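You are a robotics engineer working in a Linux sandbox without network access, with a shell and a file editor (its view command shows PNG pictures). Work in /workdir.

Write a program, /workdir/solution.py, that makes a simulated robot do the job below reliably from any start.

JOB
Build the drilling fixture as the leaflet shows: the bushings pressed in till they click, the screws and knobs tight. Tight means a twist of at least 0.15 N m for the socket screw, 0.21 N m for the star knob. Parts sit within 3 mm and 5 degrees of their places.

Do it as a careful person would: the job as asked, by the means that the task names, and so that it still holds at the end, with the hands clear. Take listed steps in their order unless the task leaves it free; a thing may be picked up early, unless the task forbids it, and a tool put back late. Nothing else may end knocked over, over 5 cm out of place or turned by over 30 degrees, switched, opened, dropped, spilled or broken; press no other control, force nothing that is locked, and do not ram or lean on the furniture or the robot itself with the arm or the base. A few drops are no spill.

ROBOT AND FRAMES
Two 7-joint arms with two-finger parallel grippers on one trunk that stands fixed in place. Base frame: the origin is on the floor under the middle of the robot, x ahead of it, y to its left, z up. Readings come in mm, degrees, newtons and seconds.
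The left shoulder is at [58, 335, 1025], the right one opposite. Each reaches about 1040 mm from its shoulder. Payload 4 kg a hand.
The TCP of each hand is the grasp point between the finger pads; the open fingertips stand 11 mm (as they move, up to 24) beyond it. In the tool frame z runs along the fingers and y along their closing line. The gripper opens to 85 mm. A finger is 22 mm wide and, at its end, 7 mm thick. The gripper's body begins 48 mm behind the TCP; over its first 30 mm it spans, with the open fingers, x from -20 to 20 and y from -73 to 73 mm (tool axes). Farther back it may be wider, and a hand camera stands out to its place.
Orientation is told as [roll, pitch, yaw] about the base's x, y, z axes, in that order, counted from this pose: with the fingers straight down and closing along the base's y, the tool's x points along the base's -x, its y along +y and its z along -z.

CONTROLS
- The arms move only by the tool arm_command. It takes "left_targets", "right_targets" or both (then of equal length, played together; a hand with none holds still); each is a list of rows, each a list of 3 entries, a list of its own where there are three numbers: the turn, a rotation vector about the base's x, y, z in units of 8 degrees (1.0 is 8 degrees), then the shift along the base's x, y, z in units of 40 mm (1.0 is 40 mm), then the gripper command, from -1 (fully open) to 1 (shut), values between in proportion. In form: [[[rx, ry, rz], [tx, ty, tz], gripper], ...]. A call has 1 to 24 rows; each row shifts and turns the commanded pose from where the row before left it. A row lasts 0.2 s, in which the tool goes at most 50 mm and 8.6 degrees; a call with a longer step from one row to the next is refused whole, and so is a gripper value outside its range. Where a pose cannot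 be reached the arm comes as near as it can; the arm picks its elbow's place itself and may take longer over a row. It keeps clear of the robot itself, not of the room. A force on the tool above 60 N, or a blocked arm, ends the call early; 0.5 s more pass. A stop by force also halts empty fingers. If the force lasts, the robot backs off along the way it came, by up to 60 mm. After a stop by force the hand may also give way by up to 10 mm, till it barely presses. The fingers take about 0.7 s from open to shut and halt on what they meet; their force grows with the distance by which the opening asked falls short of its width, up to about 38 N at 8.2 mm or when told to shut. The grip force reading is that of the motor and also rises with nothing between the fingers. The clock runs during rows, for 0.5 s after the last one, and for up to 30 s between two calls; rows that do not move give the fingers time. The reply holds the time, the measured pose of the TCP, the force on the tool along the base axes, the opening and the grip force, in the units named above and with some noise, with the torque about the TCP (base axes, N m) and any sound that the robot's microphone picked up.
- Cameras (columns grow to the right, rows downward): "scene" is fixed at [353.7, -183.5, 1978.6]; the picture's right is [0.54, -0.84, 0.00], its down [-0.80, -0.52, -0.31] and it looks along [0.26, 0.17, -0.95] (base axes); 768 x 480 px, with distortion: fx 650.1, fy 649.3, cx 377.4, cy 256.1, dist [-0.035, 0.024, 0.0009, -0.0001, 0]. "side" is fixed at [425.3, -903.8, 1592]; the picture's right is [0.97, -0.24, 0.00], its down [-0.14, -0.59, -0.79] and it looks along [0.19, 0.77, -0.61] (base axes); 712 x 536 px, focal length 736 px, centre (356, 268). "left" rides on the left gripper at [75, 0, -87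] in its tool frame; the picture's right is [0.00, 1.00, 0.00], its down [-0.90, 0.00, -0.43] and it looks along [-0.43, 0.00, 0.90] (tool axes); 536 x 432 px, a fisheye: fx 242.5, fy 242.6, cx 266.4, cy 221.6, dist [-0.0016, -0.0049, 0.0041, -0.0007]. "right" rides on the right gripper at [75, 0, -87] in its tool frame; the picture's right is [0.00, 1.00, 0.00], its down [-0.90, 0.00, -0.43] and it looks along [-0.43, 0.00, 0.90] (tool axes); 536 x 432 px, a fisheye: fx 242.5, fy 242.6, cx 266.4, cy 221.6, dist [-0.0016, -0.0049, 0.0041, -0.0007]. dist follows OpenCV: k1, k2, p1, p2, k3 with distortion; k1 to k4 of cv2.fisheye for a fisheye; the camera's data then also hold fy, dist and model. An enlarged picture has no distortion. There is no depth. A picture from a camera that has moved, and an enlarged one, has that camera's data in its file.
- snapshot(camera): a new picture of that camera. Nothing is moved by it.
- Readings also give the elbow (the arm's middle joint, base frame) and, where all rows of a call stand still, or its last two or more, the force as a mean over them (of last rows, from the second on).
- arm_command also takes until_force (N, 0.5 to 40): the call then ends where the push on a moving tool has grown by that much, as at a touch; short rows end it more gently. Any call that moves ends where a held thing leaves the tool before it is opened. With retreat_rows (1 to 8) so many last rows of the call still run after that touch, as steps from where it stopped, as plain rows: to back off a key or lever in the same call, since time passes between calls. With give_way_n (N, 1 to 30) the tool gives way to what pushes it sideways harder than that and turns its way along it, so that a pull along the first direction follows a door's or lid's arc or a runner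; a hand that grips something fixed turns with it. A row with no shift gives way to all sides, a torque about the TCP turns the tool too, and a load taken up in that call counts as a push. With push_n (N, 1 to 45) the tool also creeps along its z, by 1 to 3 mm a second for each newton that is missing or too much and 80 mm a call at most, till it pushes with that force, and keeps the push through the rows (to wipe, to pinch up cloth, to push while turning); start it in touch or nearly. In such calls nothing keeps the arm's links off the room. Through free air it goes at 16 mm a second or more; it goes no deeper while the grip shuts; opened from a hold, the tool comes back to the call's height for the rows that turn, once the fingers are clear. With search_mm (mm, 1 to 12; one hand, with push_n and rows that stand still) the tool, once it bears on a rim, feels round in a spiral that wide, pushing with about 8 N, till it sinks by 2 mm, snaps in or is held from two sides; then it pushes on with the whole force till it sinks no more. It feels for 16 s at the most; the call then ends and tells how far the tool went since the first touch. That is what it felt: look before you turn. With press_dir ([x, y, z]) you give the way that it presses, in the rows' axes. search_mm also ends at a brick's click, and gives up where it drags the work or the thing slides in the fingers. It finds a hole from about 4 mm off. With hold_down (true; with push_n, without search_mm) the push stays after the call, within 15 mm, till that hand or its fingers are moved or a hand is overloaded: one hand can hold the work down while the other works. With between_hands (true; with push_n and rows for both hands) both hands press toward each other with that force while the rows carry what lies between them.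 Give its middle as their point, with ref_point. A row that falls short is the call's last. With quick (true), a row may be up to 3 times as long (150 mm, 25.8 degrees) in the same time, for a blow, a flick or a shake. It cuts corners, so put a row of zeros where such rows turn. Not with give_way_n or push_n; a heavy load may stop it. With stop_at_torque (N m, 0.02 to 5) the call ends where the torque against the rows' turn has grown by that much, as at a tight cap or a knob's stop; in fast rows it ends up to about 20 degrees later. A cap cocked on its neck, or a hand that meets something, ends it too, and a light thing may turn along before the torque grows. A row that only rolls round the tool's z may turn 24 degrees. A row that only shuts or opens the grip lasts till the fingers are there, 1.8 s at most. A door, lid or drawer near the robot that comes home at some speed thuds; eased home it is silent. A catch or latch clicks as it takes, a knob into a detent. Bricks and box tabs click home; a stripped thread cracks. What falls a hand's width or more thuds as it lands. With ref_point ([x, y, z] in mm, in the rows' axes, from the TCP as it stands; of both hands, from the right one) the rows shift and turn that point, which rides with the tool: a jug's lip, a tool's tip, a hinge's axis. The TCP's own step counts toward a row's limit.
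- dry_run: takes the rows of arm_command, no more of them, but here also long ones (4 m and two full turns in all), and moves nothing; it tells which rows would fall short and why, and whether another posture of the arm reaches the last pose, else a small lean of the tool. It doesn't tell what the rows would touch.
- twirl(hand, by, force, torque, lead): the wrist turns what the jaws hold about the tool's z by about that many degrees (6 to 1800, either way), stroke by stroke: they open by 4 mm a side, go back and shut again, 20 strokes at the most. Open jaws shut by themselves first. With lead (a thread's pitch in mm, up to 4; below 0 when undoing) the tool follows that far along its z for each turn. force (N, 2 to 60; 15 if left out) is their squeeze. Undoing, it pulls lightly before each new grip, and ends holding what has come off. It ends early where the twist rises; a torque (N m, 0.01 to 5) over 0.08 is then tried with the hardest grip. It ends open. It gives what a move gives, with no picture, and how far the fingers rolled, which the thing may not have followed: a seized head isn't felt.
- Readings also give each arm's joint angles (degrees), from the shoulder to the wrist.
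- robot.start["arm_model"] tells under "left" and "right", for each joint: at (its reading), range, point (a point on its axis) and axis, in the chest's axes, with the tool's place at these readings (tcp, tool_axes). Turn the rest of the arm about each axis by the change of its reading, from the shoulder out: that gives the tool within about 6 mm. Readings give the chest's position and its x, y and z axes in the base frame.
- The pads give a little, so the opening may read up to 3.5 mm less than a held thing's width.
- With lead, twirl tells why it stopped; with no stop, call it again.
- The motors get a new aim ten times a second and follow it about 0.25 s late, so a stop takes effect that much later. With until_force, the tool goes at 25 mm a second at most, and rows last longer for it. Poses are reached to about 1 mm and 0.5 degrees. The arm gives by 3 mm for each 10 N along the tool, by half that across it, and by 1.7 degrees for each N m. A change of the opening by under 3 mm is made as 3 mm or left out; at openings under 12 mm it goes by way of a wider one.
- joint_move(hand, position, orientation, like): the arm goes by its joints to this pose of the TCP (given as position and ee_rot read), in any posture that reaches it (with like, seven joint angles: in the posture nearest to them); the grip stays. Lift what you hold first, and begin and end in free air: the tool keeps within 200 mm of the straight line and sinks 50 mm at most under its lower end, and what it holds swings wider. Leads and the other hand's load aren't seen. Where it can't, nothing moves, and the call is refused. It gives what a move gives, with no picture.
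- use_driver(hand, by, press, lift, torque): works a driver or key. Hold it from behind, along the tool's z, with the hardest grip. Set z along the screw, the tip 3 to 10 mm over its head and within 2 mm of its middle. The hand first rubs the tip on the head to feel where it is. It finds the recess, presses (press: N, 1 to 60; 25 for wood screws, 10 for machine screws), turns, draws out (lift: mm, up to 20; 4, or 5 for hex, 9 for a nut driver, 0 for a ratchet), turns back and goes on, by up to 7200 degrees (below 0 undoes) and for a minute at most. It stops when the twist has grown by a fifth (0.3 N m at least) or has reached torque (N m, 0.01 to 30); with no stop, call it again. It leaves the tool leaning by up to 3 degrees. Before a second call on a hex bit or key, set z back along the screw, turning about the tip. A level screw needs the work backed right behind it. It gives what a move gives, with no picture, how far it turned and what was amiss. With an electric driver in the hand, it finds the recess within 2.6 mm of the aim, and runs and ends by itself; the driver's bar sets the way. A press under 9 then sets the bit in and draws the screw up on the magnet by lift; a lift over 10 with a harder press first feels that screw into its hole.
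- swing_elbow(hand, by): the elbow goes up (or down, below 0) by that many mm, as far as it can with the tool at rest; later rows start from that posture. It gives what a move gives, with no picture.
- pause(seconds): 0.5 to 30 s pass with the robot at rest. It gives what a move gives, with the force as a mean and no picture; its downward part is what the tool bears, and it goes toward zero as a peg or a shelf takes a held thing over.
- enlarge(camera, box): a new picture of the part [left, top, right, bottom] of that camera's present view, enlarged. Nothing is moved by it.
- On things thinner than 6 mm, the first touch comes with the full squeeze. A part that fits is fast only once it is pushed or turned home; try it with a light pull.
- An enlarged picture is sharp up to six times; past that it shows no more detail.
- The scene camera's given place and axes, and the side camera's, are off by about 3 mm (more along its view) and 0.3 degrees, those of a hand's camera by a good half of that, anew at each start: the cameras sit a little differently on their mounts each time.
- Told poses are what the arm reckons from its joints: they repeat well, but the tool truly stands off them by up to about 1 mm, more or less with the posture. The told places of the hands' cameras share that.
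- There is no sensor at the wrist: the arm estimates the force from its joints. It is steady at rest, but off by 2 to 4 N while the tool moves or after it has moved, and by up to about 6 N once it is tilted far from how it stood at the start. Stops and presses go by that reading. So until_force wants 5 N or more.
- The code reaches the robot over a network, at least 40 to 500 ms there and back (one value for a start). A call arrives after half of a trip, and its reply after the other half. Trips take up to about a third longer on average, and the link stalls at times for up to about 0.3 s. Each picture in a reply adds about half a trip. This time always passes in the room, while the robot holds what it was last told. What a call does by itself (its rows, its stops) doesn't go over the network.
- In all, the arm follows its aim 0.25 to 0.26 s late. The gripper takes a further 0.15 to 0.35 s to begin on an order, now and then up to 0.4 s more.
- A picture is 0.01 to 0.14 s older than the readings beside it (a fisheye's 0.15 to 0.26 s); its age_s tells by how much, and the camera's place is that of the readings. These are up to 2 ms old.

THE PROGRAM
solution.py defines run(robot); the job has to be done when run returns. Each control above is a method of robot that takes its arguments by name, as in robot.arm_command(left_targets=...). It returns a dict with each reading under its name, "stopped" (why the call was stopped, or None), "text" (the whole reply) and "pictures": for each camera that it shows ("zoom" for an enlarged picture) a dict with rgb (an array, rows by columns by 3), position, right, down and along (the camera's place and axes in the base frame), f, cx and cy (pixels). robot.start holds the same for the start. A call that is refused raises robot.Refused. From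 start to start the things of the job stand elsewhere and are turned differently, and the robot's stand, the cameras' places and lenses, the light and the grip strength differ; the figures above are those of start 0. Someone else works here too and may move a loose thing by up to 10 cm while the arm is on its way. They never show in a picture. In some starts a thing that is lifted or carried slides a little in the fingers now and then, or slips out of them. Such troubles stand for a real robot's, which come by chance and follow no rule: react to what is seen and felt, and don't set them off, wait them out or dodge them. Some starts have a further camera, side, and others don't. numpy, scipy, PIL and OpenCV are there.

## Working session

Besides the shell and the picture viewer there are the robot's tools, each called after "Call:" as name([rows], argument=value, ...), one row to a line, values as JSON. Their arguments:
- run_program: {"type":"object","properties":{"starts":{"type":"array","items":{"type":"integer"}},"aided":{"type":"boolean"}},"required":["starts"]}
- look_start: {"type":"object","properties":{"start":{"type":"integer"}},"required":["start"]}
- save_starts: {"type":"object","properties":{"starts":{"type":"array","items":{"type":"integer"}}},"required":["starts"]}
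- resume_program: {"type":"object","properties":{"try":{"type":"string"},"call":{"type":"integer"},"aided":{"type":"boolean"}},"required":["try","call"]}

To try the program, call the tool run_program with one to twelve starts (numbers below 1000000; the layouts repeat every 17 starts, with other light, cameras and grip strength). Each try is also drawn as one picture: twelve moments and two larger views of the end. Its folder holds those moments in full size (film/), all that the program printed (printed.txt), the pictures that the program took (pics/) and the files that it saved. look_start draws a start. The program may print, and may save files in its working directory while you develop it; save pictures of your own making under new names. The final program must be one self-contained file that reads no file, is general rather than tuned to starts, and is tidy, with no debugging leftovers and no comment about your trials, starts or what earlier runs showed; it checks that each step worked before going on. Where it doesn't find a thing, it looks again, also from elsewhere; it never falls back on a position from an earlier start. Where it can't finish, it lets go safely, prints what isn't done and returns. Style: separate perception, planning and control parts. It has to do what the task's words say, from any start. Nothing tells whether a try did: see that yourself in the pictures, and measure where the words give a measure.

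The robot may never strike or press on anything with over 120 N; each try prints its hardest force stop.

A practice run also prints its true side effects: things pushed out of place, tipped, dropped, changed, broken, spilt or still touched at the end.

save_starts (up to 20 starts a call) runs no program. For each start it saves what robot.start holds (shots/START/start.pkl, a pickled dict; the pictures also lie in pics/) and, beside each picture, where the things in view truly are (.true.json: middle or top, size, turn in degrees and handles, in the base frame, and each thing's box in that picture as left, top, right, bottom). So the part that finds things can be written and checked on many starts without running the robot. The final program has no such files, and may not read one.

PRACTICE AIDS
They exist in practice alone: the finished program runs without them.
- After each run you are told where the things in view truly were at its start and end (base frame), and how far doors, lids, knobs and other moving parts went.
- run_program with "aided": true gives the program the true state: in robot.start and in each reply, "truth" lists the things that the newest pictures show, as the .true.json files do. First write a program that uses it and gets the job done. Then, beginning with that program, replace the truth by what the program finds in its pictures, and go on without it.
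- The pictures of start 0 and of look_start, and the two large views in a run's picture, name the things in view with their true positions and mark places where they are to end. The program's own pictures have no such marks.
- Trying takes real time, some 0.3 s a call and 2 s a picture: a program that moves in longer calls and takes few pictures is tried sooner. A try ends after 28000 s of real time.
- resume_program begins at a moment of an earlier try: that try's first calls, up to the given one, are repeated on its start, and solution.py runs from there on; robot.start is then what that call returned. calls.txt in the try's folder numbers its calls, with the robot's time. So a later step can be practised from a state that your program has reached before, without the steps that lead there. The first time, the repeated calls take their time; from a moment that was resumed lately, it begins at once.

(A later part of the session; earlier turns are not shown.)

```bash
cd /workdir; cat > solution.py <<'EOF'
import numpy as np, pickle
def run(robot):
    for box in ([380,0,645,230],[395,10,520,110],[490,50,645,160],[400,95,530,175],[480,140,590,225],[340,190,500,330],[450,245,600,390]):
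        r=robot.enlarge(camera='scene',box=box)
        p=r['pictures']
        print({k:{a:(b if a!='rgb' else b.shape) for a,b in v.items()} for k,v in p.items()})
    print(r['text'])
    for box in ([480,110,712,380],[340,270,490,400],[345,380,545,500]):
        r=robot.enlarge(camera='side',box=box)
    r=robot.enlarge(camera='left',box=[90,170,240,240])
    print({k:{a:(b if a!='rgb' else b.shape) for a,b in v.items()} for k,v in r['pictures'].items()})
    r=robot.arm_command(left_targets=[[[0,0,0],[0,0,0.1],-1]])
    print(r['text'], r.keys(), list(r['pictures']))
    r=robot.dry_run(left_targets=[[[0,0,0],[10,0,0.1],-1],[[0,0,0],[10,0,0.1],-1]])
    print(r)
    print([a for a in dir(robot) if not a.startswith('_')])
EOF
```

```text
(no output)
```

Call:
run_program(starts=[0], aided=true)

```text
start 0: the program ran to its end; ended at 5 s after 13 calls; force stops 0; side effects: none; picture: runs/002_start0/film.png
truly, at the start (base frame, mm): bushing bridge middle [549.0, 48.0, 756.0], turned 86.0 degrees; fixture fence middle [622.0, 346.0, 757.0], turned 106.0 degrees; stop pin middle [747.0, -245.0, 773.0], turned -90.0 degrees; socket screw middle [617.0, -113.0, 754.0], turned -148.0 degrees; socket screw middle [891.0, -53.0, 745.0], turned -162.0 degrees; star knob middle [851.0, 196.0, 762.0], turned 81.0 degrees; star knob middle [720.0, 246.0, 762.0], turned -137.0 degrees; red drill bushing middle [705.0, -245.0, 770.0], turned -90.0 degrees; yellow drill bushing middle [610.0, -245.0, 770.0], turned -90.0 degrees; green drill bushing middle [657.0, -245.0, 770.0], turned -90.0 degrees; drilling fixture base middle [725.0, -50.0, 777.0], turned -90.0 degrees; fixture parts board middle [715.0, -50.0, 769.0], turned -90.0 degrees
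truly, at the end (base frame, mm): bushing bridge middle [549.0, 48.0, 756.0], turned 86.0 degrees; fixture fence middle [622.0, 346.0, 757.0], turned 106.0 degrees; stop pin middle [747.0, -245.0, 773.0], turned -90.0 degrees; socket screw middle [617.0, -113.0, 754.0], turned -148.0 degrees; socket screw middle [891.0, -53.0, 745.0], turned -162.0 degrees; star knob middle [851.0, 196.0, 762.0], turned 81.0 degrees; star knob middle [720.0, 246.0, 762.0], turned -137.0 degrees; red drill bushing middle [705.0, -245.0, 770.0], turned -90.0 degrees; yellow drill bushing middle [610.0, -245.0, 770.0], turned -90.0 degrees; green drill bushing middle [657.0, -245.0, 770.0], turned -90.0 degrees; drilling fixture base middle [725.0, -50.0, 777.0], turned -90.0 degrees; fixture parts board middle [715.0, -50.0, 769.0], turned -90.0 degrees
nger_gap', 'left_finger_force', 'left_joint angles', 'left_elbow', 'right_position', 'right_ee_rot', 'right_contact_force', 'right_torque', 'right_finger_gap', 'right_finger_force', 'right_joint angles', 'right_elbow', "left joints allow a turn about the tool's z of", 'chest position', 'chest axes', 'truth', 'pictures']) []
{'stopped': None, 'text': 'left hand would fall short: row 1, 2 (row 1: joint 4 at its end (1 is at the shoulder); short by 172.0 mm and 0.0 degrees; no clear posture reaches the last pose from here)', 'left hand would fall short': 'row 1, 2 (row 1: joint 4 at its end (1 is at the shoulder); short by 172.0 mm and 0.0 degrees; no clear posture reaches the last pose from here)', 'truth': [{'name': 'bushing bridge', 'centre': [549.0, 48.0, 756.0], 'size': [224.0, 32.0, 14.0], 'yaw': 86.0, 'tilt': 0, 'foot_top_z': [749.0, 763.0]}, {'name': 'fixture fence', 'centre': [622.0, 346.0, 757.0], 'size': [240.0, 28.0, 22.0], 'yaw':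 106.0, 'tilt': 3, 'foot_top_z': [740.0, 775.0]}, {'name': 'stop pin', 'centre': [747.0, -245.0, 773.0], 'size': [14.0, 14.0, 31.0], 'yaw': -90.0, 'tilt': 0, 'foot_top_z': [758.0, 789.0]}, {'name': 'socket screw', 'centre': [617.0, -113.0, 754.0], 'size': [13.0, 13.0, 34.0], 'yaw': -148.0, 'tilt': 83, 'foot_top_z': [744.0, 764.0]}, {'name': 'socket screw', 'centre': [891.0, -53.0, 745.0], 'size': [13.0, 13.0, 34.0], 'yaw': -162.0, 'tilt': 83, 'foot_top_z': [735.0, 755.0]}, {'name': 'star knob', 'centre': [851.0, 196.0, 762.0], 'size': [31.0, 36.0, 26.0], 'yaw': 81.0, 'tilt': 0, 'foot_top_z': [749.0, 774.0]}, {'name': 'star knob', 'centre': [720.0, 246.0, 762.0], 'size': [31.0, 36.0, 26.0], 'yaw': -137.0, 'tilt': 0, 'foot_top_z': [749.0, 774.0]}, {'name': 'red drill bushing', 'centre': [705.0, -245.0, 770.0], 'size': [19.0, 19.0, 24.0], 'yaw': -90.0, 'tilt': 0, 'foot_top_z': [758.0, 782.0]}, {'name': 'yellow drill bushing', 'centre': [610.0, -245.0, 770.0], 'size': [22.0, 22.0, 24.0], 'yaw': -90.0, 'tilt': 0, 'foot_top_z': [758.0, 782.0]}, {'name': 'green drill bushing', 'centre': [657.0, -245.0, 770.0], 'size': [25.0, 25.0, 24.0], 'yaw': -90.0, 'tilt': 0, 'foot_top_z': [758.0, 782.0]}, {'name': 'drilling fixture base', 'centre': [725.0, -50.0, 777.0], 'size': [240.0, 150.0, 56.0], 'yaw': -90.0, 'tilt': 0, 'foot_top_z': [749.0, 805.0]}, {'name': 'fixture parts board', 'centre': [715.0, -50.0, 769.0], 'size': [700.0, 340.0, 59.0], 'yaw': -90.0, 'tilt': 0, 'foot_top_z': [740.0, 799.0]}], 'pictures': {}}
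['Refused', 'start']
```

```bash
cd /workdir; ls runs runs/002_start0 runs/002_start0/pics; cut -c1-420 runs/002_start0/printed.txt | head -50; cat runs/002_start0/calls.txt
```

```text
runs:
002_start0

runs/002_start0:
calls.txt
film
film.png
pics
printed.txt
solution.py

runs/002_start0/pics:
000_left.json
000_left.png
000_right.json
000_right.png
000_scene.json
000_scene.png
000_side.json
000_side.png
001_zoom.json
001_zoom.png
002_zoom.json
002_zoom.png
003_zoom.json
003_zoom.png
004_zoom.json
004_zoom.png
005_zoom.json
005_zoom.png
006_zoom.json
006_zoom.png
007_zoom.json
007_zoom.png
008_zoom.json
008_zoom.png
009_zoom.json
009_zoom.png
010_zoom.json
010_zoom.png
011_zoom.json
011_zoom.png
{'zoom': {'position': array([ 353.7, -183.5, 1978.6]), 'right': array([ 0.5448, -0.8386,  0.    ]), 'down': array([-0.7975, -0.518 , -0.3094]), 'along': array([ 0.2594,  0.1685, -0.9509]), 'f': 1339.0, 'cx': 102.9, 'cy': 533.7, 'age_s': 0.097, 'rgb': (480, 768, 3)}}
{'zoom': {'position': array([ 353.7, -183.5, 1978.6]), 'right': array([ 0.5448, -0.8386,  0.    ]), 'down': array([-0.7975, -0.518 , -0.3094]), 'along': array([ 0.2594,  0.1685, -0.9509]), 'f': 3074.1, 'cx': 2.8, 'cy': 1173.3, 'age_s': 0.089, 'rgb': (480, 768, 3)}}
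{'zoom': {'position': array([ 353.7, -183.5, 1978.6]), 'right': array([ 0.5448, -0.8386,  0.    ]), 'down': array([-0.7975, -0.518 , -0.3094]), 'along': array([ 0.2594,  0.1685, -0.9509]), 'f': 2790.3, 'cx': -437.5, 'cy': 894.0, 'age_s': 0.087, 'rgb': (480, 768, 3)}}
{'zoom': {'position': array([ 353.7, -183.5, 1978.6]), 'right': array([ 0.5448, -0.8386,  0.    ]), 'down': array([-0.7975, -0.518 , -0.3094]), 'along': array([ 0.2594,  0.1685, -0.9509]), 'f': 3821.2, 'cx': -133.2, 'cy': 955.1, 'age_s': 0.088, 'rgb': (480, 768, 3)}}
{'zoom': {'position': array([ 353.7, -183.5, 1978.6]), 'right': array([ 0.5448, -0.8386,  0.    ]), 'down': array([-0.7975, -0.518 , -0.3094]), 'along': array([ 0.2594,  0.1685, -0.9509]), 'f': 3640.4, 'cx': -501.8, 'cy': 654.3, 'age_s': 0.11, 'rgb': (480, 768, 3)}}
{'zoom': {'position': array([ 353.7, -183.5, 1978.6]), 'right': array([ 0.5448, -0.8386,  0.    ]), 'down': array([-0.7975, -0.518 , -0.3094]), 'along': array([ 0.2594,  0.1685, -0.9509]), 'f': 2223.0, 'cx': 237.8, 'cy': 226.5, 'age_s': 0.111, 'rgb': (480, 768, 3)}}
{'zoom': {'position': array([ 353.7, -183.5, 1978.6]), 'right': array([ 0.5448, -0.8386,  0.    ]), 'down': array([-0.7975, -0.518 , -0.3094]), 'along': array([ 0.2594,  0.1685, -0.9509]), 'f': 2140.9, 'cx': -103.9, 'cy': 36.8, 'age_s': 0.103, 'rgb': (480, 768, 3)}}
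3.29 times; it has an f, cx and cy of its own
{'zoom': {'position': array([ 423.4,  216.5, 1087.5]), 'right': array([5.0e-04, 1.0e+00, 1.3e-03]), 'down': array([ 0.9025, -0.001 ,  0.4309]), 'along': array([ 0.4309,  0.0011, -0.9025]), 'f': 668.7, 'cx': 609.0, 'cy': 325.7, 'age_s': 0.215, 'rgb': (536, 536, 3)}}
t: 5.0
left_position: [498.7, 216.3, 1004.3]
left_ee_rot: [0.0, 0.0, 0.1]
left_contact_force: [0.0, -0.7, -0.9]
left_torque: [0.24, 0.01, -0.12]
left_finger_gap: 85.3
left_finger_force: 0.1
left_joint angles: [-25.2, 39.1, -71.3, 85.7, 37.2, 81.7, 132.4]
left_elbow: [292.0, 450.0, 1354.9]
right_position: [293.7, -586.8, 1096.1]
right_ee_rot: [0.0, -0.1, 0.0]
right_contact_force: [-0.1, 0.0, 0.0]
right_torque: [0.0, -0.01, -0.01]
right_finger_gap: 85.3
right_finger_force: 0.0
right_joint angles: [-40.6, 4.6, 8.1, 92.5, -0.7, 82.9, -131.2]
right_elbow: [82.9, -357.0, 1444.1]
left joints allow a turn about the tool's z of: [70.0, -350.0]
chest position: [0.1, -0.0, 1024.7]
chest axes: [[1.0, 0.0, 0.0], [0.0, 1.0, 0.0], [0.0, 0.0, 1.0]] dict_keys(['stopped', 'text', 't', 'left_position', 'left_ee_rot', 'left_contact_force', 'left_torque', 'left_finger_gap', 'left_finger_force', 'left_joint angles', 'left_elbow', 'right_position', 'right_ee_rot', 'right_contact_force', 'right_torque', 'right_finger_gap', 'right_finger_force', 'right_joint angles', 'right_elbow', "left joints allow a turn
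{'stopped': None, 'text': 'left hand would fall short: row 1, 2 (row 1: joint 4 at its end (1 is at the shoulder); short by 172.0 mm and 0.0 degrees; no clear posture reaches the last pose from here)', 'left hand would fall short': 'row 1, 2 (row 1: joint 4 at its end (1 is at the shoulder); short by 172.0 mm and 0.0 degrees; no clear posture reaches the last pose from here)', 'truth': [{'name': 'bushing bridge', 'ce
['Refused', 'start']
1 0.2 s enlarge
2 0.6 s enlarge
3 0.9 s enlarge
4 1.3 s enlarge
5 1.7 s enlarge
6 2.1 s enlarge
7 2.4 s enlarge
8 2.8 s enlarge
9 3.2 s enlarge
10 3.5 s enlarge
11 4.0 s enlarge
12 5.0 s arm_command
13 5.3 s dry_run
```

```bash
cd /workdir; cat > mont.py <<'EOF'
import sys
from PIL import Image
def mont(files,out,cols=2,scale=1.0):
    ims=[Image.open(f).convert('RGB') if isinstance(f,str) else Image.fromarray(f) for f in files]
    if scale!=1: ims=[i.resize((int(i.width*scale),int(i.height*scale)),Image.LANCZOS) for i in ims]
    w=max(i.width for i in ims);h=max(i.height for i in ims)
    W=Image.new('RGB',(w*min(cols,len(ims)),h*((len(ims)+cols-1)//cols)))
    for j,im in enumerate(ims): W.paste(im,((j%cols)*w,(j//cols)*h))
    W.save(out)
if __name__=='__main__':
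    mont(sys.argv[4:],sys.argv[1],int(sys.argv[2]),float(sys.argv[3]))
EOF
python3 mont.py pics/a.png 2 1 runs/002_start0/pics/00[2345]_zoom.png;python3 mont.py pics/b.png 2 1 runs/002_start0/pics/00[679]_zoom.png runs/002_start0/pics/010_zoom.png
```

```text
(no output)
```

View /workdir/pics/a.png

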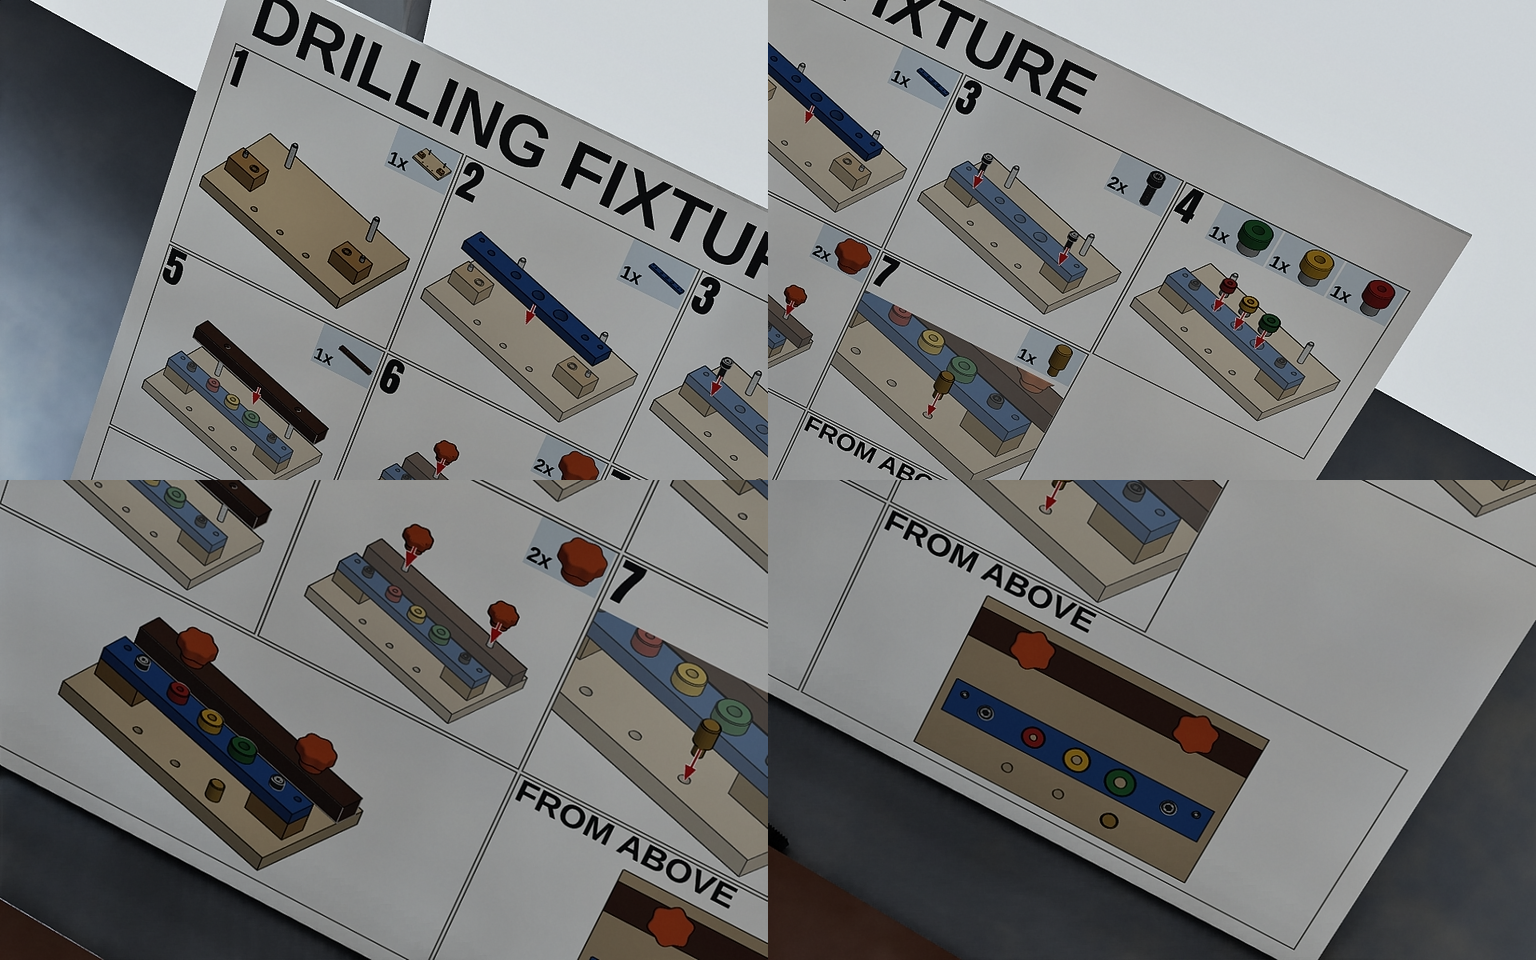

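View /workdir/pics/b.png

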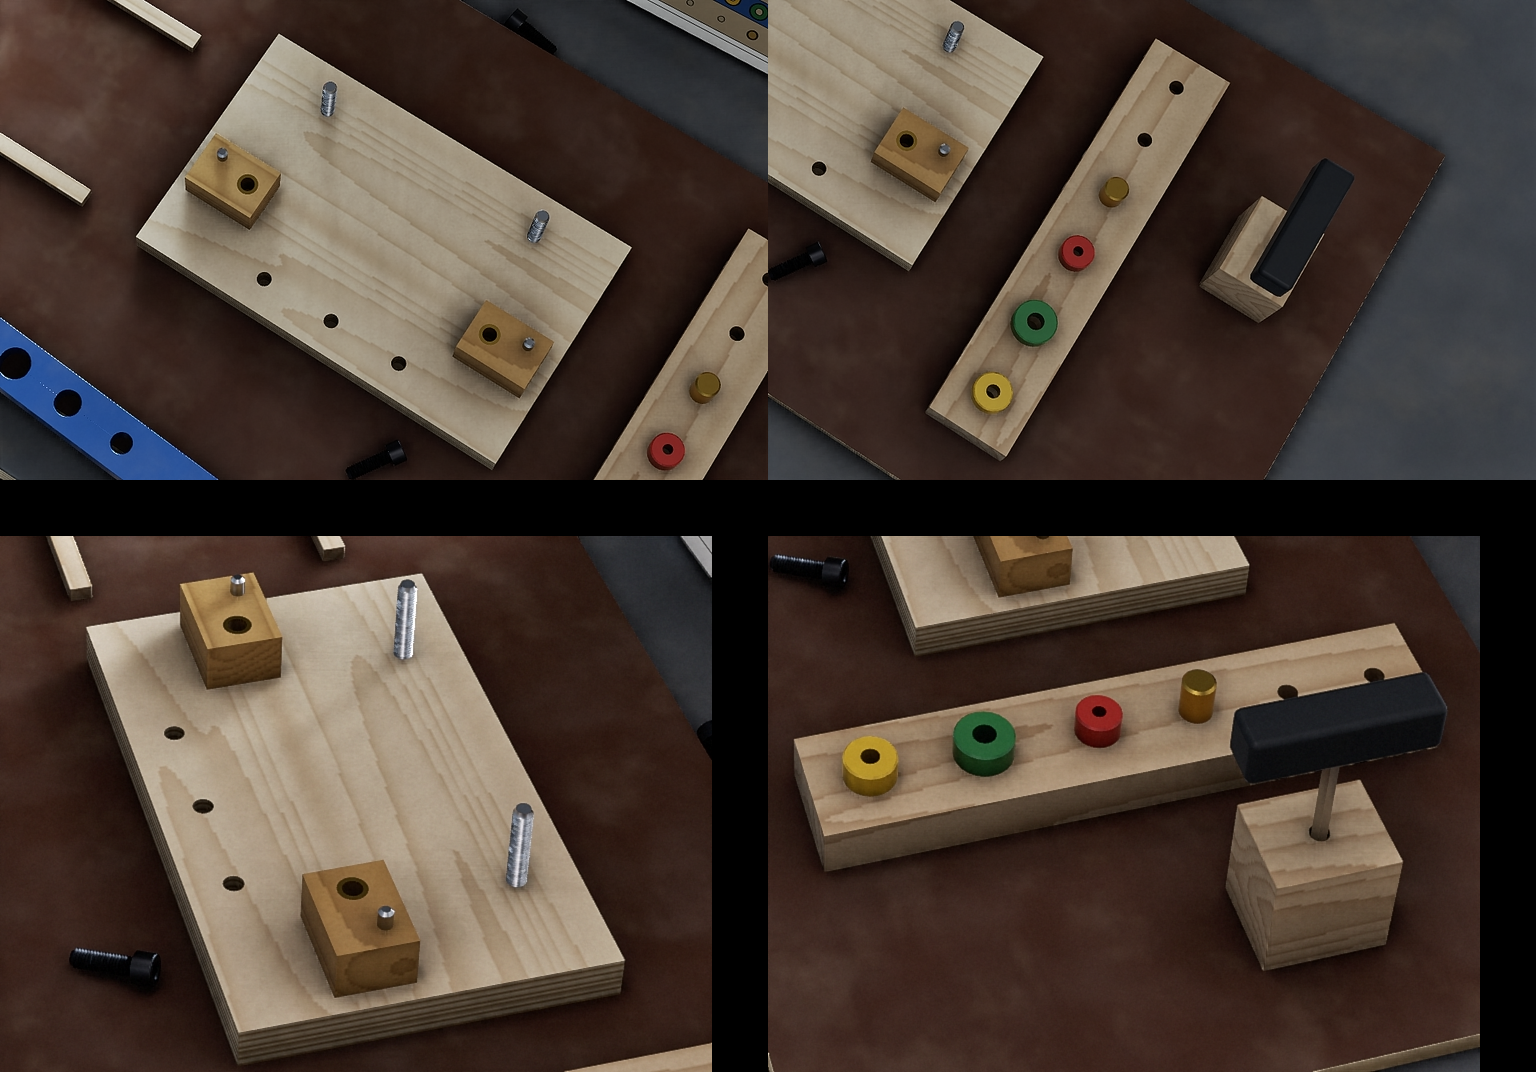

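```bash
cd /workdir; mkdir -p src exp
cat > exp/lib.py <<'EOF'
import numpy as np, pickle, time
from scipy.spatial.transform import Rotation as Rot
R0=np.diag([-1.,1,-1])
def Rz(a): return Rot.from_euler('z',a,degrees=True).as_matrix()
def Ry(a): return Rot.from_euler('y',a,degrees=True).as_matrix()
def Rx(a): return Rot.from_euler('x',a,degrees=True).as_matrix()
def down(yaw,pitch=0): return Rz(yaw)@Ry(pitch)@R0
class W:
    def __init__(s,robot):
        s.robot=robot; s.r=robot.start; s.g={h:(-1 if s.r[h+'_finger_force']<5 else 1) for h in('left','right')}; s.shots=[]
        for h in s.g:
            if s.g[h]<0: s.g[h]=float(np.clip(1-2*s.r[h+'_finger_gap']/85,-1,1))
    def p(s,h): return np.array(s.r[h+'_position'])
    def R(s,h): return Rot.from_euler('xyz',s.r[h+'_ee_rot'],degrees=True).as_matrix()@R0
    def show(s,h,tag=''):
        r=s.r
        extra={k:v for k,v in r.items() if not k.startswith(('left_','right_','chest')) and k not in('text','t','truth','pictures','stopped','arm_model')}
        print(tag,'t',r['t'],r[h+'_position'],r[h+'_ee_rot'],'F',r[h+'_contact_force'],'T',r[h+'_torque'],'gap',r[h+'_finger_gap'],r[h+'_finger_force'],'stop',r['stopped'],extra)
    def rows(s,h,rows,**k):
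        s.r=s.robot.arm_command(**{h+'_targets':[[[float(x) for x in np.array(a)/8],[float(x) for x in np.array(b)/40],float(g)] for a,b,g in rows]},**k); return s.r
    def rel(s,h,d=(0,0,0),rv=(0,0,0),step=40,**k):
        d=np.array(d,float);rv=np.array(rv,float)
        n=max(1,int(np.ceil(np.linalg.norm(d)/step)),int(np.ceil(np.linalg.norm(rv)/8)))
        rows=[(rv/n,d/n,s.g[h])]*n
        for i in range(0,n,24):
            s.rows(h,rows[i:i+24],**k)
            if s.r['stopped']: break
    def go(s,h,p,R=None,fix=0,**k):
        R=s.R(h) if R is None else R
        for i in range(fix+1):
            rv=Rot.from_matrix(R@s.R(h).T).as_rotvec(degrees=True)
            s.rel(h,np.array(p)-s.p(h),rv,**k)
    def grip(s,h,gap):
        s.g[h]=float(np.clip(1-2*gap/85,-1,1)); s.rows(h,[((0,0,0),(0,0,0),s.g[h])])
    def snap(s,cam,box=None,tag=''):
        r=s.robot.snapshot(camera=cam) if box is None else s.robot.enlarge(camera=cam,box=[float(b) for b in box])
        p=list(r['pictures'].values())[0]
        s.shots.append(dict(p,cam=cam,tag=tag,box=box,truth=r.get('truth'),state={k:v for k,v in s.r.items() if k.startswith(('left_','right_'))}))
        return p
    def truth(s,name):
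        return [t for t in s.r['truth'] if name in t['name']]
    def save(s): pickle.dump(s.shots,open('shots.pkl','wb'))
EOF
cat > exp/e1.py <<'EOF'
def run(robot):
    w=W(robot); h='left'
    B=np.array([725,-150,764.])
    w.go('right',[450,-500,1050])
    for yaw in (0,90,180,260):
        w.go(h,B+[0,0,130],down(yaw)); w.show(h,'a')
        w.go(h,B+[0,0,130],down(yaw)); w.show(h,'b')
        w.go(h,B+[0,0,130],down(yaw)); w.show(h,'c')
        w.snap(h,tag='base'); w.snap(h,[118,70,418,370],tag='base')
    w.go(h,B+[0,0,130],down(130))
    for y in (-85,85):
        for yaw in (0,90):
            w.go(h,B+[-20,y,70],down(yaw)); w.show(h)
            w.snap(h,[178,170,358,350],tag='block')
    for y in (-70,70):
        w.go(h,B+[50,y,80],down(0,-20)); w.snap(h,[178,120,358,300],tag='stud')
    for yaw in (0,90,180):
        w.go(h,[715,66,870],down(yaw)); w.snap(h,[118,70,418,370],tag='bars')
    for yaw,pt in ((90,0),(0,0),(0,-35)):
        w.go(h,[814,299,820],down(yaw,pt)); w.snap(h,[208,(160 if pt==0 else 90),328,(280 if pt==0 else 210)],tag='knob')
    w.go(h,B+[10,0,100],down(0))
    for gap in (85,60,40,25,13,0):
        w.grip(h,gap); w.show(h,'gap%d'%gap); w.snap(h,tag='fingers')
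        if gap<70:
            w.go(h,B+[10,0,32],down(0)); w.rel(h,[0,0,-24],step=1,until_force=6); w.show(h,'touch')
            w.go(h,B+[10,0,40],down(0))
    w.go(h,B+[10,0,200],down(0)); w.go(h,[500,300,1000],down(0))
    h='right'
    for yaw in (0,90,180,260):
        w.go(h,B+[0,0,130],down(yaw)); w.show(h,'a')
        w.snap(h,[118,70,418,370],tag='base')
    w.go(h,B+[0,0,130],down(130))
    for x in (610,657,705,747):
        w.go(h,[x,-345+30,860],down(90)); w.snap(h,[208,110,328,230],tag='rack')
    w.go(h,[565,-429,900],down(0))
    for yaw in (0,90):
        w.go(h,[565,-429,810],down(yaw)); w.snap(h,[208,170,328,290],tag='screw')
    w.go(h,[565,-429,900],down(0))
    w.save()
EOF
cat exp/lib.py exp/e1.py > solution.py
```

```text
(no output)
```

Call:
run_program(starts=[4], aided=true)

```text
start 4: the program ran to its end; ended at 145 s after 99 calls; force stops 0; side effects: none; picture: runs/003_start4/film.png
truly, at the start (base frame, mm): bushing bridge middle [715.0, 100.0, 763.0], turned 0.0 degrees; fixture fence middle [715.0, 32.0, 767.0], turned 0.0 degrees; stop pin middle [747.0, -345.0, 773.0], turned -90.0 degrees; socket screw middle [565.0, -429.0, 754.0], turned -122.0 degrees; socket screw middle [698.0, -420.0, 754.0], turned -67.0 degrees; star knob middle [745.0, 157.0, 762.0], turned -27.0 degrees; star knob middle [814.0, 299.0, 753.0], turned -121.0 degrees; red drill bushing middle [705.0, -345.0, 770.0], turned -90.0 degrees; yellow drill bushing middle [610.0, -345.0, 770.0], turned -90.0 degrees; green drill bushing middle [657.0, -345.0, 770.0], turned -90.0 degrees; t-handle hex key middle [760.0, -435.0, 812.0], turned -90.0 degrees; fixture parts board middle [715.0, -150.0, 769.0], turned -90.0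 degrees; drilling fixture base middle [725.0, -150.0, 777.0], turned -90.0 degrees
truly, at the end (base frame, mm): bushing bridge middle [715.0, 100.0, 763.0], turned 0.0 degrees; fixture fence middle [715.0, 32.0, 767.0], turned 0.0 degrees; stop pin middle [747.0, -345.0, 773.0], turned -90.0 degrees; socket screw middle [565.0, -429.0, 754.0], turned -122.0 degrees; socket screw middle [698.0, -420.0, 754.0], turned -67.0 degrees; star knob middle [802.0, 169.0, 762.0], turned -24.0 degrees; star knob middle [814.0, 299.0, 753.0], turned -121.0 degrees; red drill bushing middle [705.0, -345.0, 770.0], turned -90.0 degrees; yellow drill bushing middle [610.0, -345.0, 770.0], turned -90.0 degrees; green drill bushing middle [657.0, -345.0, 770.0], turned -90.0 degrees; t-handle hex key middle [760.0, -435.0, 812.0], turned -90.0 degrees; fixture parts board middle [715.0, -150.0, 769.0], turned -90.0 degrees; drilling fixture base middle [723.0, -149.0, 777.0], turned -89.0 degrees; hinge box middle [610.0, -785.0, 748.0], turned -6.0 degrees; shelf pin box middle [715.0, -790.0, 749.0], turned 5.0 degrees
eft joints allow a turn about the tool's z of": [20.0, -320.0], 'stopped in row 10 (left hand)': "the force on the tool changed by as much as was asked; the commanded pose now lies on the row's line, as far along as the tool got"}
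gap13 t 89.9 [745.5, -41.1, 792.8] [-0.7, -9.9, 0.0] F [0.5, -0.2, 1.7] T [0.07, 0.03, -0.09] gap 13.1 0.1 stop None {"left joints allow a turn about the tool's z of": [20.0, -320.0]}
touch t 93.8 [742.4, -42.7, 792.8] [-0.8, -9.6, 0.1] F [-0.5, 0.7, 1.9] T [0.19, 0.0, -0.03] gap 13.7 0.4 stop stopped in row 8 (left hand): the force on the tool changed by as much as was asked; the commanded pose now lies on the row's line, as far along as the tool got {"left joints allow a turn about the tool's z of": [20.0, -320.0], 'stopped in row 8 (left hand)': "the force on the tool changed by as much as was asked; the commanded pose now lies on the row's line, as far along as the tool got"}
gap0 t 96.5 [742.2, -46.0, 792.9] [-0.9, -9.7, 0.1] F [0.6, -0.5, -0.7] T [0.02, 0.03, -0.09] gap 0.0 27.3 stop None {"left joints allow a turn about the tool's z of": [20.0, -320.0]}
touch t 100.5 [740.9, -47.8, 792.5] [-0.9, -9.7, 0.1] F [0.0, -0.3, 0.8] T [0.17, 0.11, -0.1] gap 0.0 27.3 stop stopped in row 8 (left hand): the force on the tool changed by as much as was asked; the commanded pose now lies on the row's line, as far along as the tool got {"left joints allow a turn about the tool's z of": [20.0, -320.0], 'stopped in row 8 (left hand)': "the force on the tool changed by as much as was asked; the commanded pose now lies on the row's line, as far along as the tool got"}
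a t 111.2 [720.7, -154.9, 896.0] [-0.1, 0.0, 0.0] F [0.3, -0.5, 1.3] T [-0.11, -0.03, 0.03] gap 85.1 0.1 stop None {'right hand out of reach, approached as far as the arm can': 'row 12 (row 12: joint 7 at its end (1 is at the shoulder); short by 6.0 mm and 0.0 degrees)', "right joints allow a turn about the tool's z of": [0.0, -350.0]}
a t 114.8 [725.7, -150.2, 894.5] [0.4, -0.1, 90.0] F [2.6, 0.8, 0.7] T [-0.24, 0.28, 0.0] gap 85.1 0.1 stop None {"right joints allow a turn about the tool's z of": [80.0, -260.0]}
a t 118.3 [724.1, -150.1, 893.4] [-0.1, 0.1, -179.9] F [0.8, 0.9, 1.0] T [-0.09, 0.14, -0.05] gap 85.1 0.1 stop None {"right joints allow a turn about the tool's z of": [170.0, -170.0]}
a t 121.5 [725.2, -150.5, 895.3] [0.0, 0.0, -100.0] F [0.4, 0.3, 0.1] T [-0.26, -0.03, -0.02] gap 85.1 0.0 stop None {"right joints allow a turn about the tool's z of": [250.0, -90.0]}
```

```bash
cd /workdir; d=$(ls -d runs/* | tail -1); echo $d; ls $d; cut -c1-260 $d/printed.txt | sed "s/joints allow a turn about the tool's z of//"
```

```text
runs/003_start4
calls.txt
film
film.png
pics
printed.txt
shots.pkl
solution.py
a t 5.9 [645.1, 69.4, 937.4] [0.3, 0.0, -0.5] F [0.1, 0.4, 0.6] T [-0.23, -0.1, -0.08] gap 85.1 0.1 stop None {'left hand out of reach, approached as far as the arm can': 'row 15 (row 15: joint 7 at its end (1 is at the shoulder); short by 39.0 mm and 1.0 degr
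b t 7.1 [645.1, 68.5, 938.0] [0.2, 0.0, -0.5] F [0.0, 0.4, -0.1] T [-0.24, 0.04, 0.01] gap 85.1 0.0 stop None {'left hand out of reach, approached as far as the arm can': 'row 1 (row 1: joint 7 at its end (1 is at the shoulder); short by 39.0 mm and 0.0 degree
c t 8.1 [645.7, 67.5, 938.2] [0.2, 0.0, -0.5] F [-0.3, 0.2, 0.0] T [-0.08, -0.04, -0.12] gap 85.1 0.1 stop None {'left hand out of reach, approached as far as the arm can': 'row 1 (row 1: joint 7 at its end (1 is at the shoulder); short by 39.0 mm and 0.0 degr
a t 9.8 [645.7, 67.5, 938.1] [0.2, 0.0, -0.5] F [-0.2, 0.2, 0.1] T [-0.08, -0.03, -0.12] gap 85.1 0.0 stop None {'left hand out of reach, approached as far as the arm can': 'row 1 (row 1: joint 7 at its end (1 is at the shoulder); short by 20.0 mm and 8.0 degr
b t 10.8 [645.7, 67.5, 938.1] [0.2, 0.0, -0.5] F [-0.2, 0.2, 0.1] T [-0.09, -0.03, -0.11] gap 85.1 0.0 stop None {'left hand out of reach, approached as far as the arm can': 'row 1 (row 1: joint 7 at its end (1 is at the shoulder); short by 20.0 mm and 8.0 deg
c t 11.8 [645.7, 67.5, 938.1] [0.2, 0.0, -0.5] F [-0.2, 0.3, 0.1] T [-0.1, -0.03, -0.11] gap 85.1 0.1 stop None {'left hand out of reach, approached as far as the arm can': 'row 1 (row 1: joint 7 at its end (1 is at the shoulder); short by 20.0 mm and 8.0 degr
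a t 15.7 [676.1, -21.5, 918.9] [0.1, -0.6, -74.7] F [0.4, -0.6, 0.2] T [0.05, 0.09, -0.07] gap 85.1 0.2 stop None {'left hand out of reach, approached as far as the arm can': 'row 10 (row 10: joint 4 at its end (1 is at the shoulder); short by 7.0 mm and 4.0 d
b t 16.8 [676.2, -25.4, 917.8] [0.7, -0.5, -78.6] F [0.4, 0.5, -0.1] T [-0.15, 0.12, -0.02] gap 85.1 0.1 stop None {'left hand out of reach, approached as far as the arm can': 'row 1 (row 1: joint 4 at its end (1 is at the shoulder); short by 6.0 mm and 4.0 de
c t 18.0 [676.4, -29.2, 916.3] [0.9, -0.7, -82.6] F [-0.4, 1.0, -0.8] T [-0.22, -0.01, -0.04] gap 85.1 0.1 stop None {'left hand out of reach, approached as far as the arm can': 'row 1 (row 1: joint 4 at its end (1 is at the shoulder); short by 7.0 mm and 4.0 
a t 19.9 [676.7, -31.2, 915.2] [1.0, -0.8, -82.6] F [0.5, 0.7, -0.3] T [-0.19, 0.0, -0.02] gap 85.1 0.0 stop None {'left hand out of reach, approached as far as the arm can': 'row 1 (row 1: joint 4 at its end (1 is at the shoulder); short by 31.0 mm and 4.0 de
b t 21.1 [676.8, -33.2, 914.2] [1.1, -0.9, -83.1] F [0.3, -0.1, 0.0] T [0.01, -0.02, -0.02] gap 85.1 0.0 stop None {'left hand out of reach, approached as far as the arm can': 'row 1 (row 1: joint 4 at its end (1 is at the shoulder); short by 31.0 mm and 4.0 d
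c t 22.3 [676.8, -34.9, 914.5] [1.3, -1.1, -83.6] F [0.0, 0.5, 0.4] T [-0.11, 0.06, -0.01] gap 85.1 0.1 stop None {'left hand out of reach, approached as far as the arm can': 'row 1 (row 1: joint 4 at its end (1 is at the shoulder); short by 30.0 mm and 4.0 de
 t 25.7 [676.7, -47.1, 908.8] [2.0, -1.5, -87.6] F [0.7, 0.3, 0.8] T [-0.02, 0.0, -0.07] gap 85.1 0.2 stop None {'left hand out of reach, approached as far as the arm can': 'row 1 (row 1: joint 4 at its end (1 is at the shoulder); short by 10.0 mm and 4.0 degr
 t 27.4 [676.2, -54.5, 904.3] [2.2, -1.8, -79.7] F [0.3, -0.1, -0.3] T [0.06, 0.07, -0.18] gap 85.1 0.1 stop None {'left hand out of reach, approached as far as the arm can': 'row 2 (row 2: joint 4 at its end (1 is at the shoulder); short by 10.0 mm and 8.0 de
 t 29.1 [679.1, -55.4, 893.4] [2.0, -2.2, -67.8] F [0.7, -0.6, -0.2] T [0.08, 0.11, 0.02] gap 85.1 0.0 stop None {'left hand out of reach, approached as far as the arm can': 'row 2 (row 2: joint 4 at its end (1 is at the shoulder); short by 5.0 mm and 4.0 degr
 t 31.0 [681.9, -55.0, 883.8] [1.6, -2.6, -44.0] F [1.0, -1.2, 1.3] T [0.14, 0.17, -0.08] gap 85.1 0.0 stop None {'left hand out of reach, approached as far as the arm can': 'row 4 (row 4: joint 4 at its end (1 is at the shoulder); short by 4.0 mm and 8.0 degr
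gap85 t 60.1 [758.8, -8.8, 849.2] [0.0, -11.0, 0.1] F [1.2, 0.3, 0.4] T [-0.17, 0.24, -0.13] gap 85.1 0.2 stop None {"left ": [20.0, -320.0]}
gap60 t 62.1 [758.8, -8.8, 849.3] [0.0, -11.0, 0.1] F [1.3, 0.1, 0.4] T [-0.14, 0.26, -0.12] gap 60.5 0.0 stop None {"left ": [20.0, -320.0]}
touch t 69.3 [756.7, -13.1, 823.5] [0.0, -11.0, 0.1] F [0.3, -1.1, 0.3] T [0.03, -0.03, -0.18] gap 60.5 0.0 stop None {"left ": [20.0, -320.0]}
gap40 t 72.1 [753.0, -22.8, 822.0] [-0.3, -10.3, 0.0] F [-0.5, -0.1, -0.8] T [0.0, -0.09, -0.25] gap 40.3 0.1 stop None {"left ": [20.0, -320.0]}
touch t 79.4 [751.0, -26.4, 796.0] [-0.3, -10.3, 0.0] F [0.7, -0.9, -0.4] T [0.12, 0.19, -0.03] gap 40.3 0.0 stop None {"left ": [20.0, -320.0]}
gap25 t 82.5 [747.9, -35.6, 796.6] [-0.6, -9.9, 0.1] F [-0.3, -1.8, 0.3] T [0.24, 0.18, -0.13] gap 25.2 0.0 stop None {"left ": [20.0, -320.0]}
touch t 87.3 [746.1, -38.6, 792.1] [-0.8, -10.0, 0.1] F [0.3, 0.4, 0.7] T [-0.11, 0.13, -0.05] gap 25.2 0.0 stop stopped in row 10 (left hand): the force on the tool changed by as much as was asked; the commanded pose now lies on the row's line, as far along a
gap13 t 89.9 [745.5, -41.1, 792.8] [-0.7, -9.9, 0.0] F [0.5, -0.2, 1.7] T [0.07, 0.03, -0.09] gap 13.1 0.1 stop None {"left ": [20.0, -320.0]}
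touch t 93.8 [742.4, -42.7, 792.8] [-0.8, -9.6, 0.1] F [-0.5, 0.7, 1.9] T [0.19, 0.0, -0.03] gap 13.7 0.4 stop stopped in row 8 (left hand): the force on the tool changed by as much as was asked; the commanded pose now lies on the row's line, as far along as t
gap0 t 96.5 [742.2, -46.0, 792.9] [-0.9, -9.7, 0.1] F [0.6, -0.5, -0.7] T [0.02, 0.03, -0.09] gap 0.0 27.3 stop None {"left ": [20.0, -320.0]}
touch t 100.5 [740.9, -47.8, 792.5] [-0.9, -9.7, 0.1] F [0.0, -0.3, 0.8] T [0.17, 0.11, -0.1] gap 0.0 27.3 stop stopped in row 8 (left hand): the force on the tool changed by as much as was asked; the commanded pose now lies on the row's line, as far along as 
a t 111.2 [720.7, -154.9, 896.0] [-0.1, 0.0, 0.0] F [0.3, -0.5, 1.3] T [-0.11, -0.03, 0.03] gap 85.1 0.1 stop None {'right hand out of reach, approached as far as the arm can': 'row 12 (row 12: joint 7 at its end (1 is at the shoulder); short by 6.0 mm and 0.0
a t 114.8 [725.7, -150.2, 894.5] [0.4, -0.1, 90.0] F [2.6, 0.8, 0.7] T [-0.24, 0.28, 0.0] gap 85.1 0.1 stop None {"right ": [80.0, -260.0]}
a t 118.3 [724.1, -150.1, 893.4] [-0.1, 0.1, -179.9] F [0.8, 0.9, 1.0] T [-0.09, 0.14, -0.05] gap 85.1 0.1 stop None {"right ": [170.0, -170.0]}
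a t 121.5 [725.2, -150.5, 895.3] [0.0, 0.0, -100.0] F [0.4, 0.3, 0.1] T [-0.26, -0.03, -0.02] gap 85.1 0.0 stop None {"right ": [250.0, -90.0]}
```

```bash
cd /workdir
ls runs/003_start4/pics/*.png | tail -10; python3 mont.py pics/a.png 3 0.95 $(ls runs/003_start4/pics/*.png | tail -9)
```

```text
runs/003_start4/pics/095_zoom.png
runs/003_start4/pics/098_zoom.png
runs/003_start4/pics/100_zoom.png
runs/003_start4/pics/103_zoom.png
runs/003_start4/pics/107_zoom.png
runs/003_start4/pics/109_zoom.png
runs/003_start4/pics/111_zoom.png
runs/003_start4/pics/113_zoom.png
runs/003_start4/pics/117_zoom.png
runs/003_start4/pics/119_zoom.png
```

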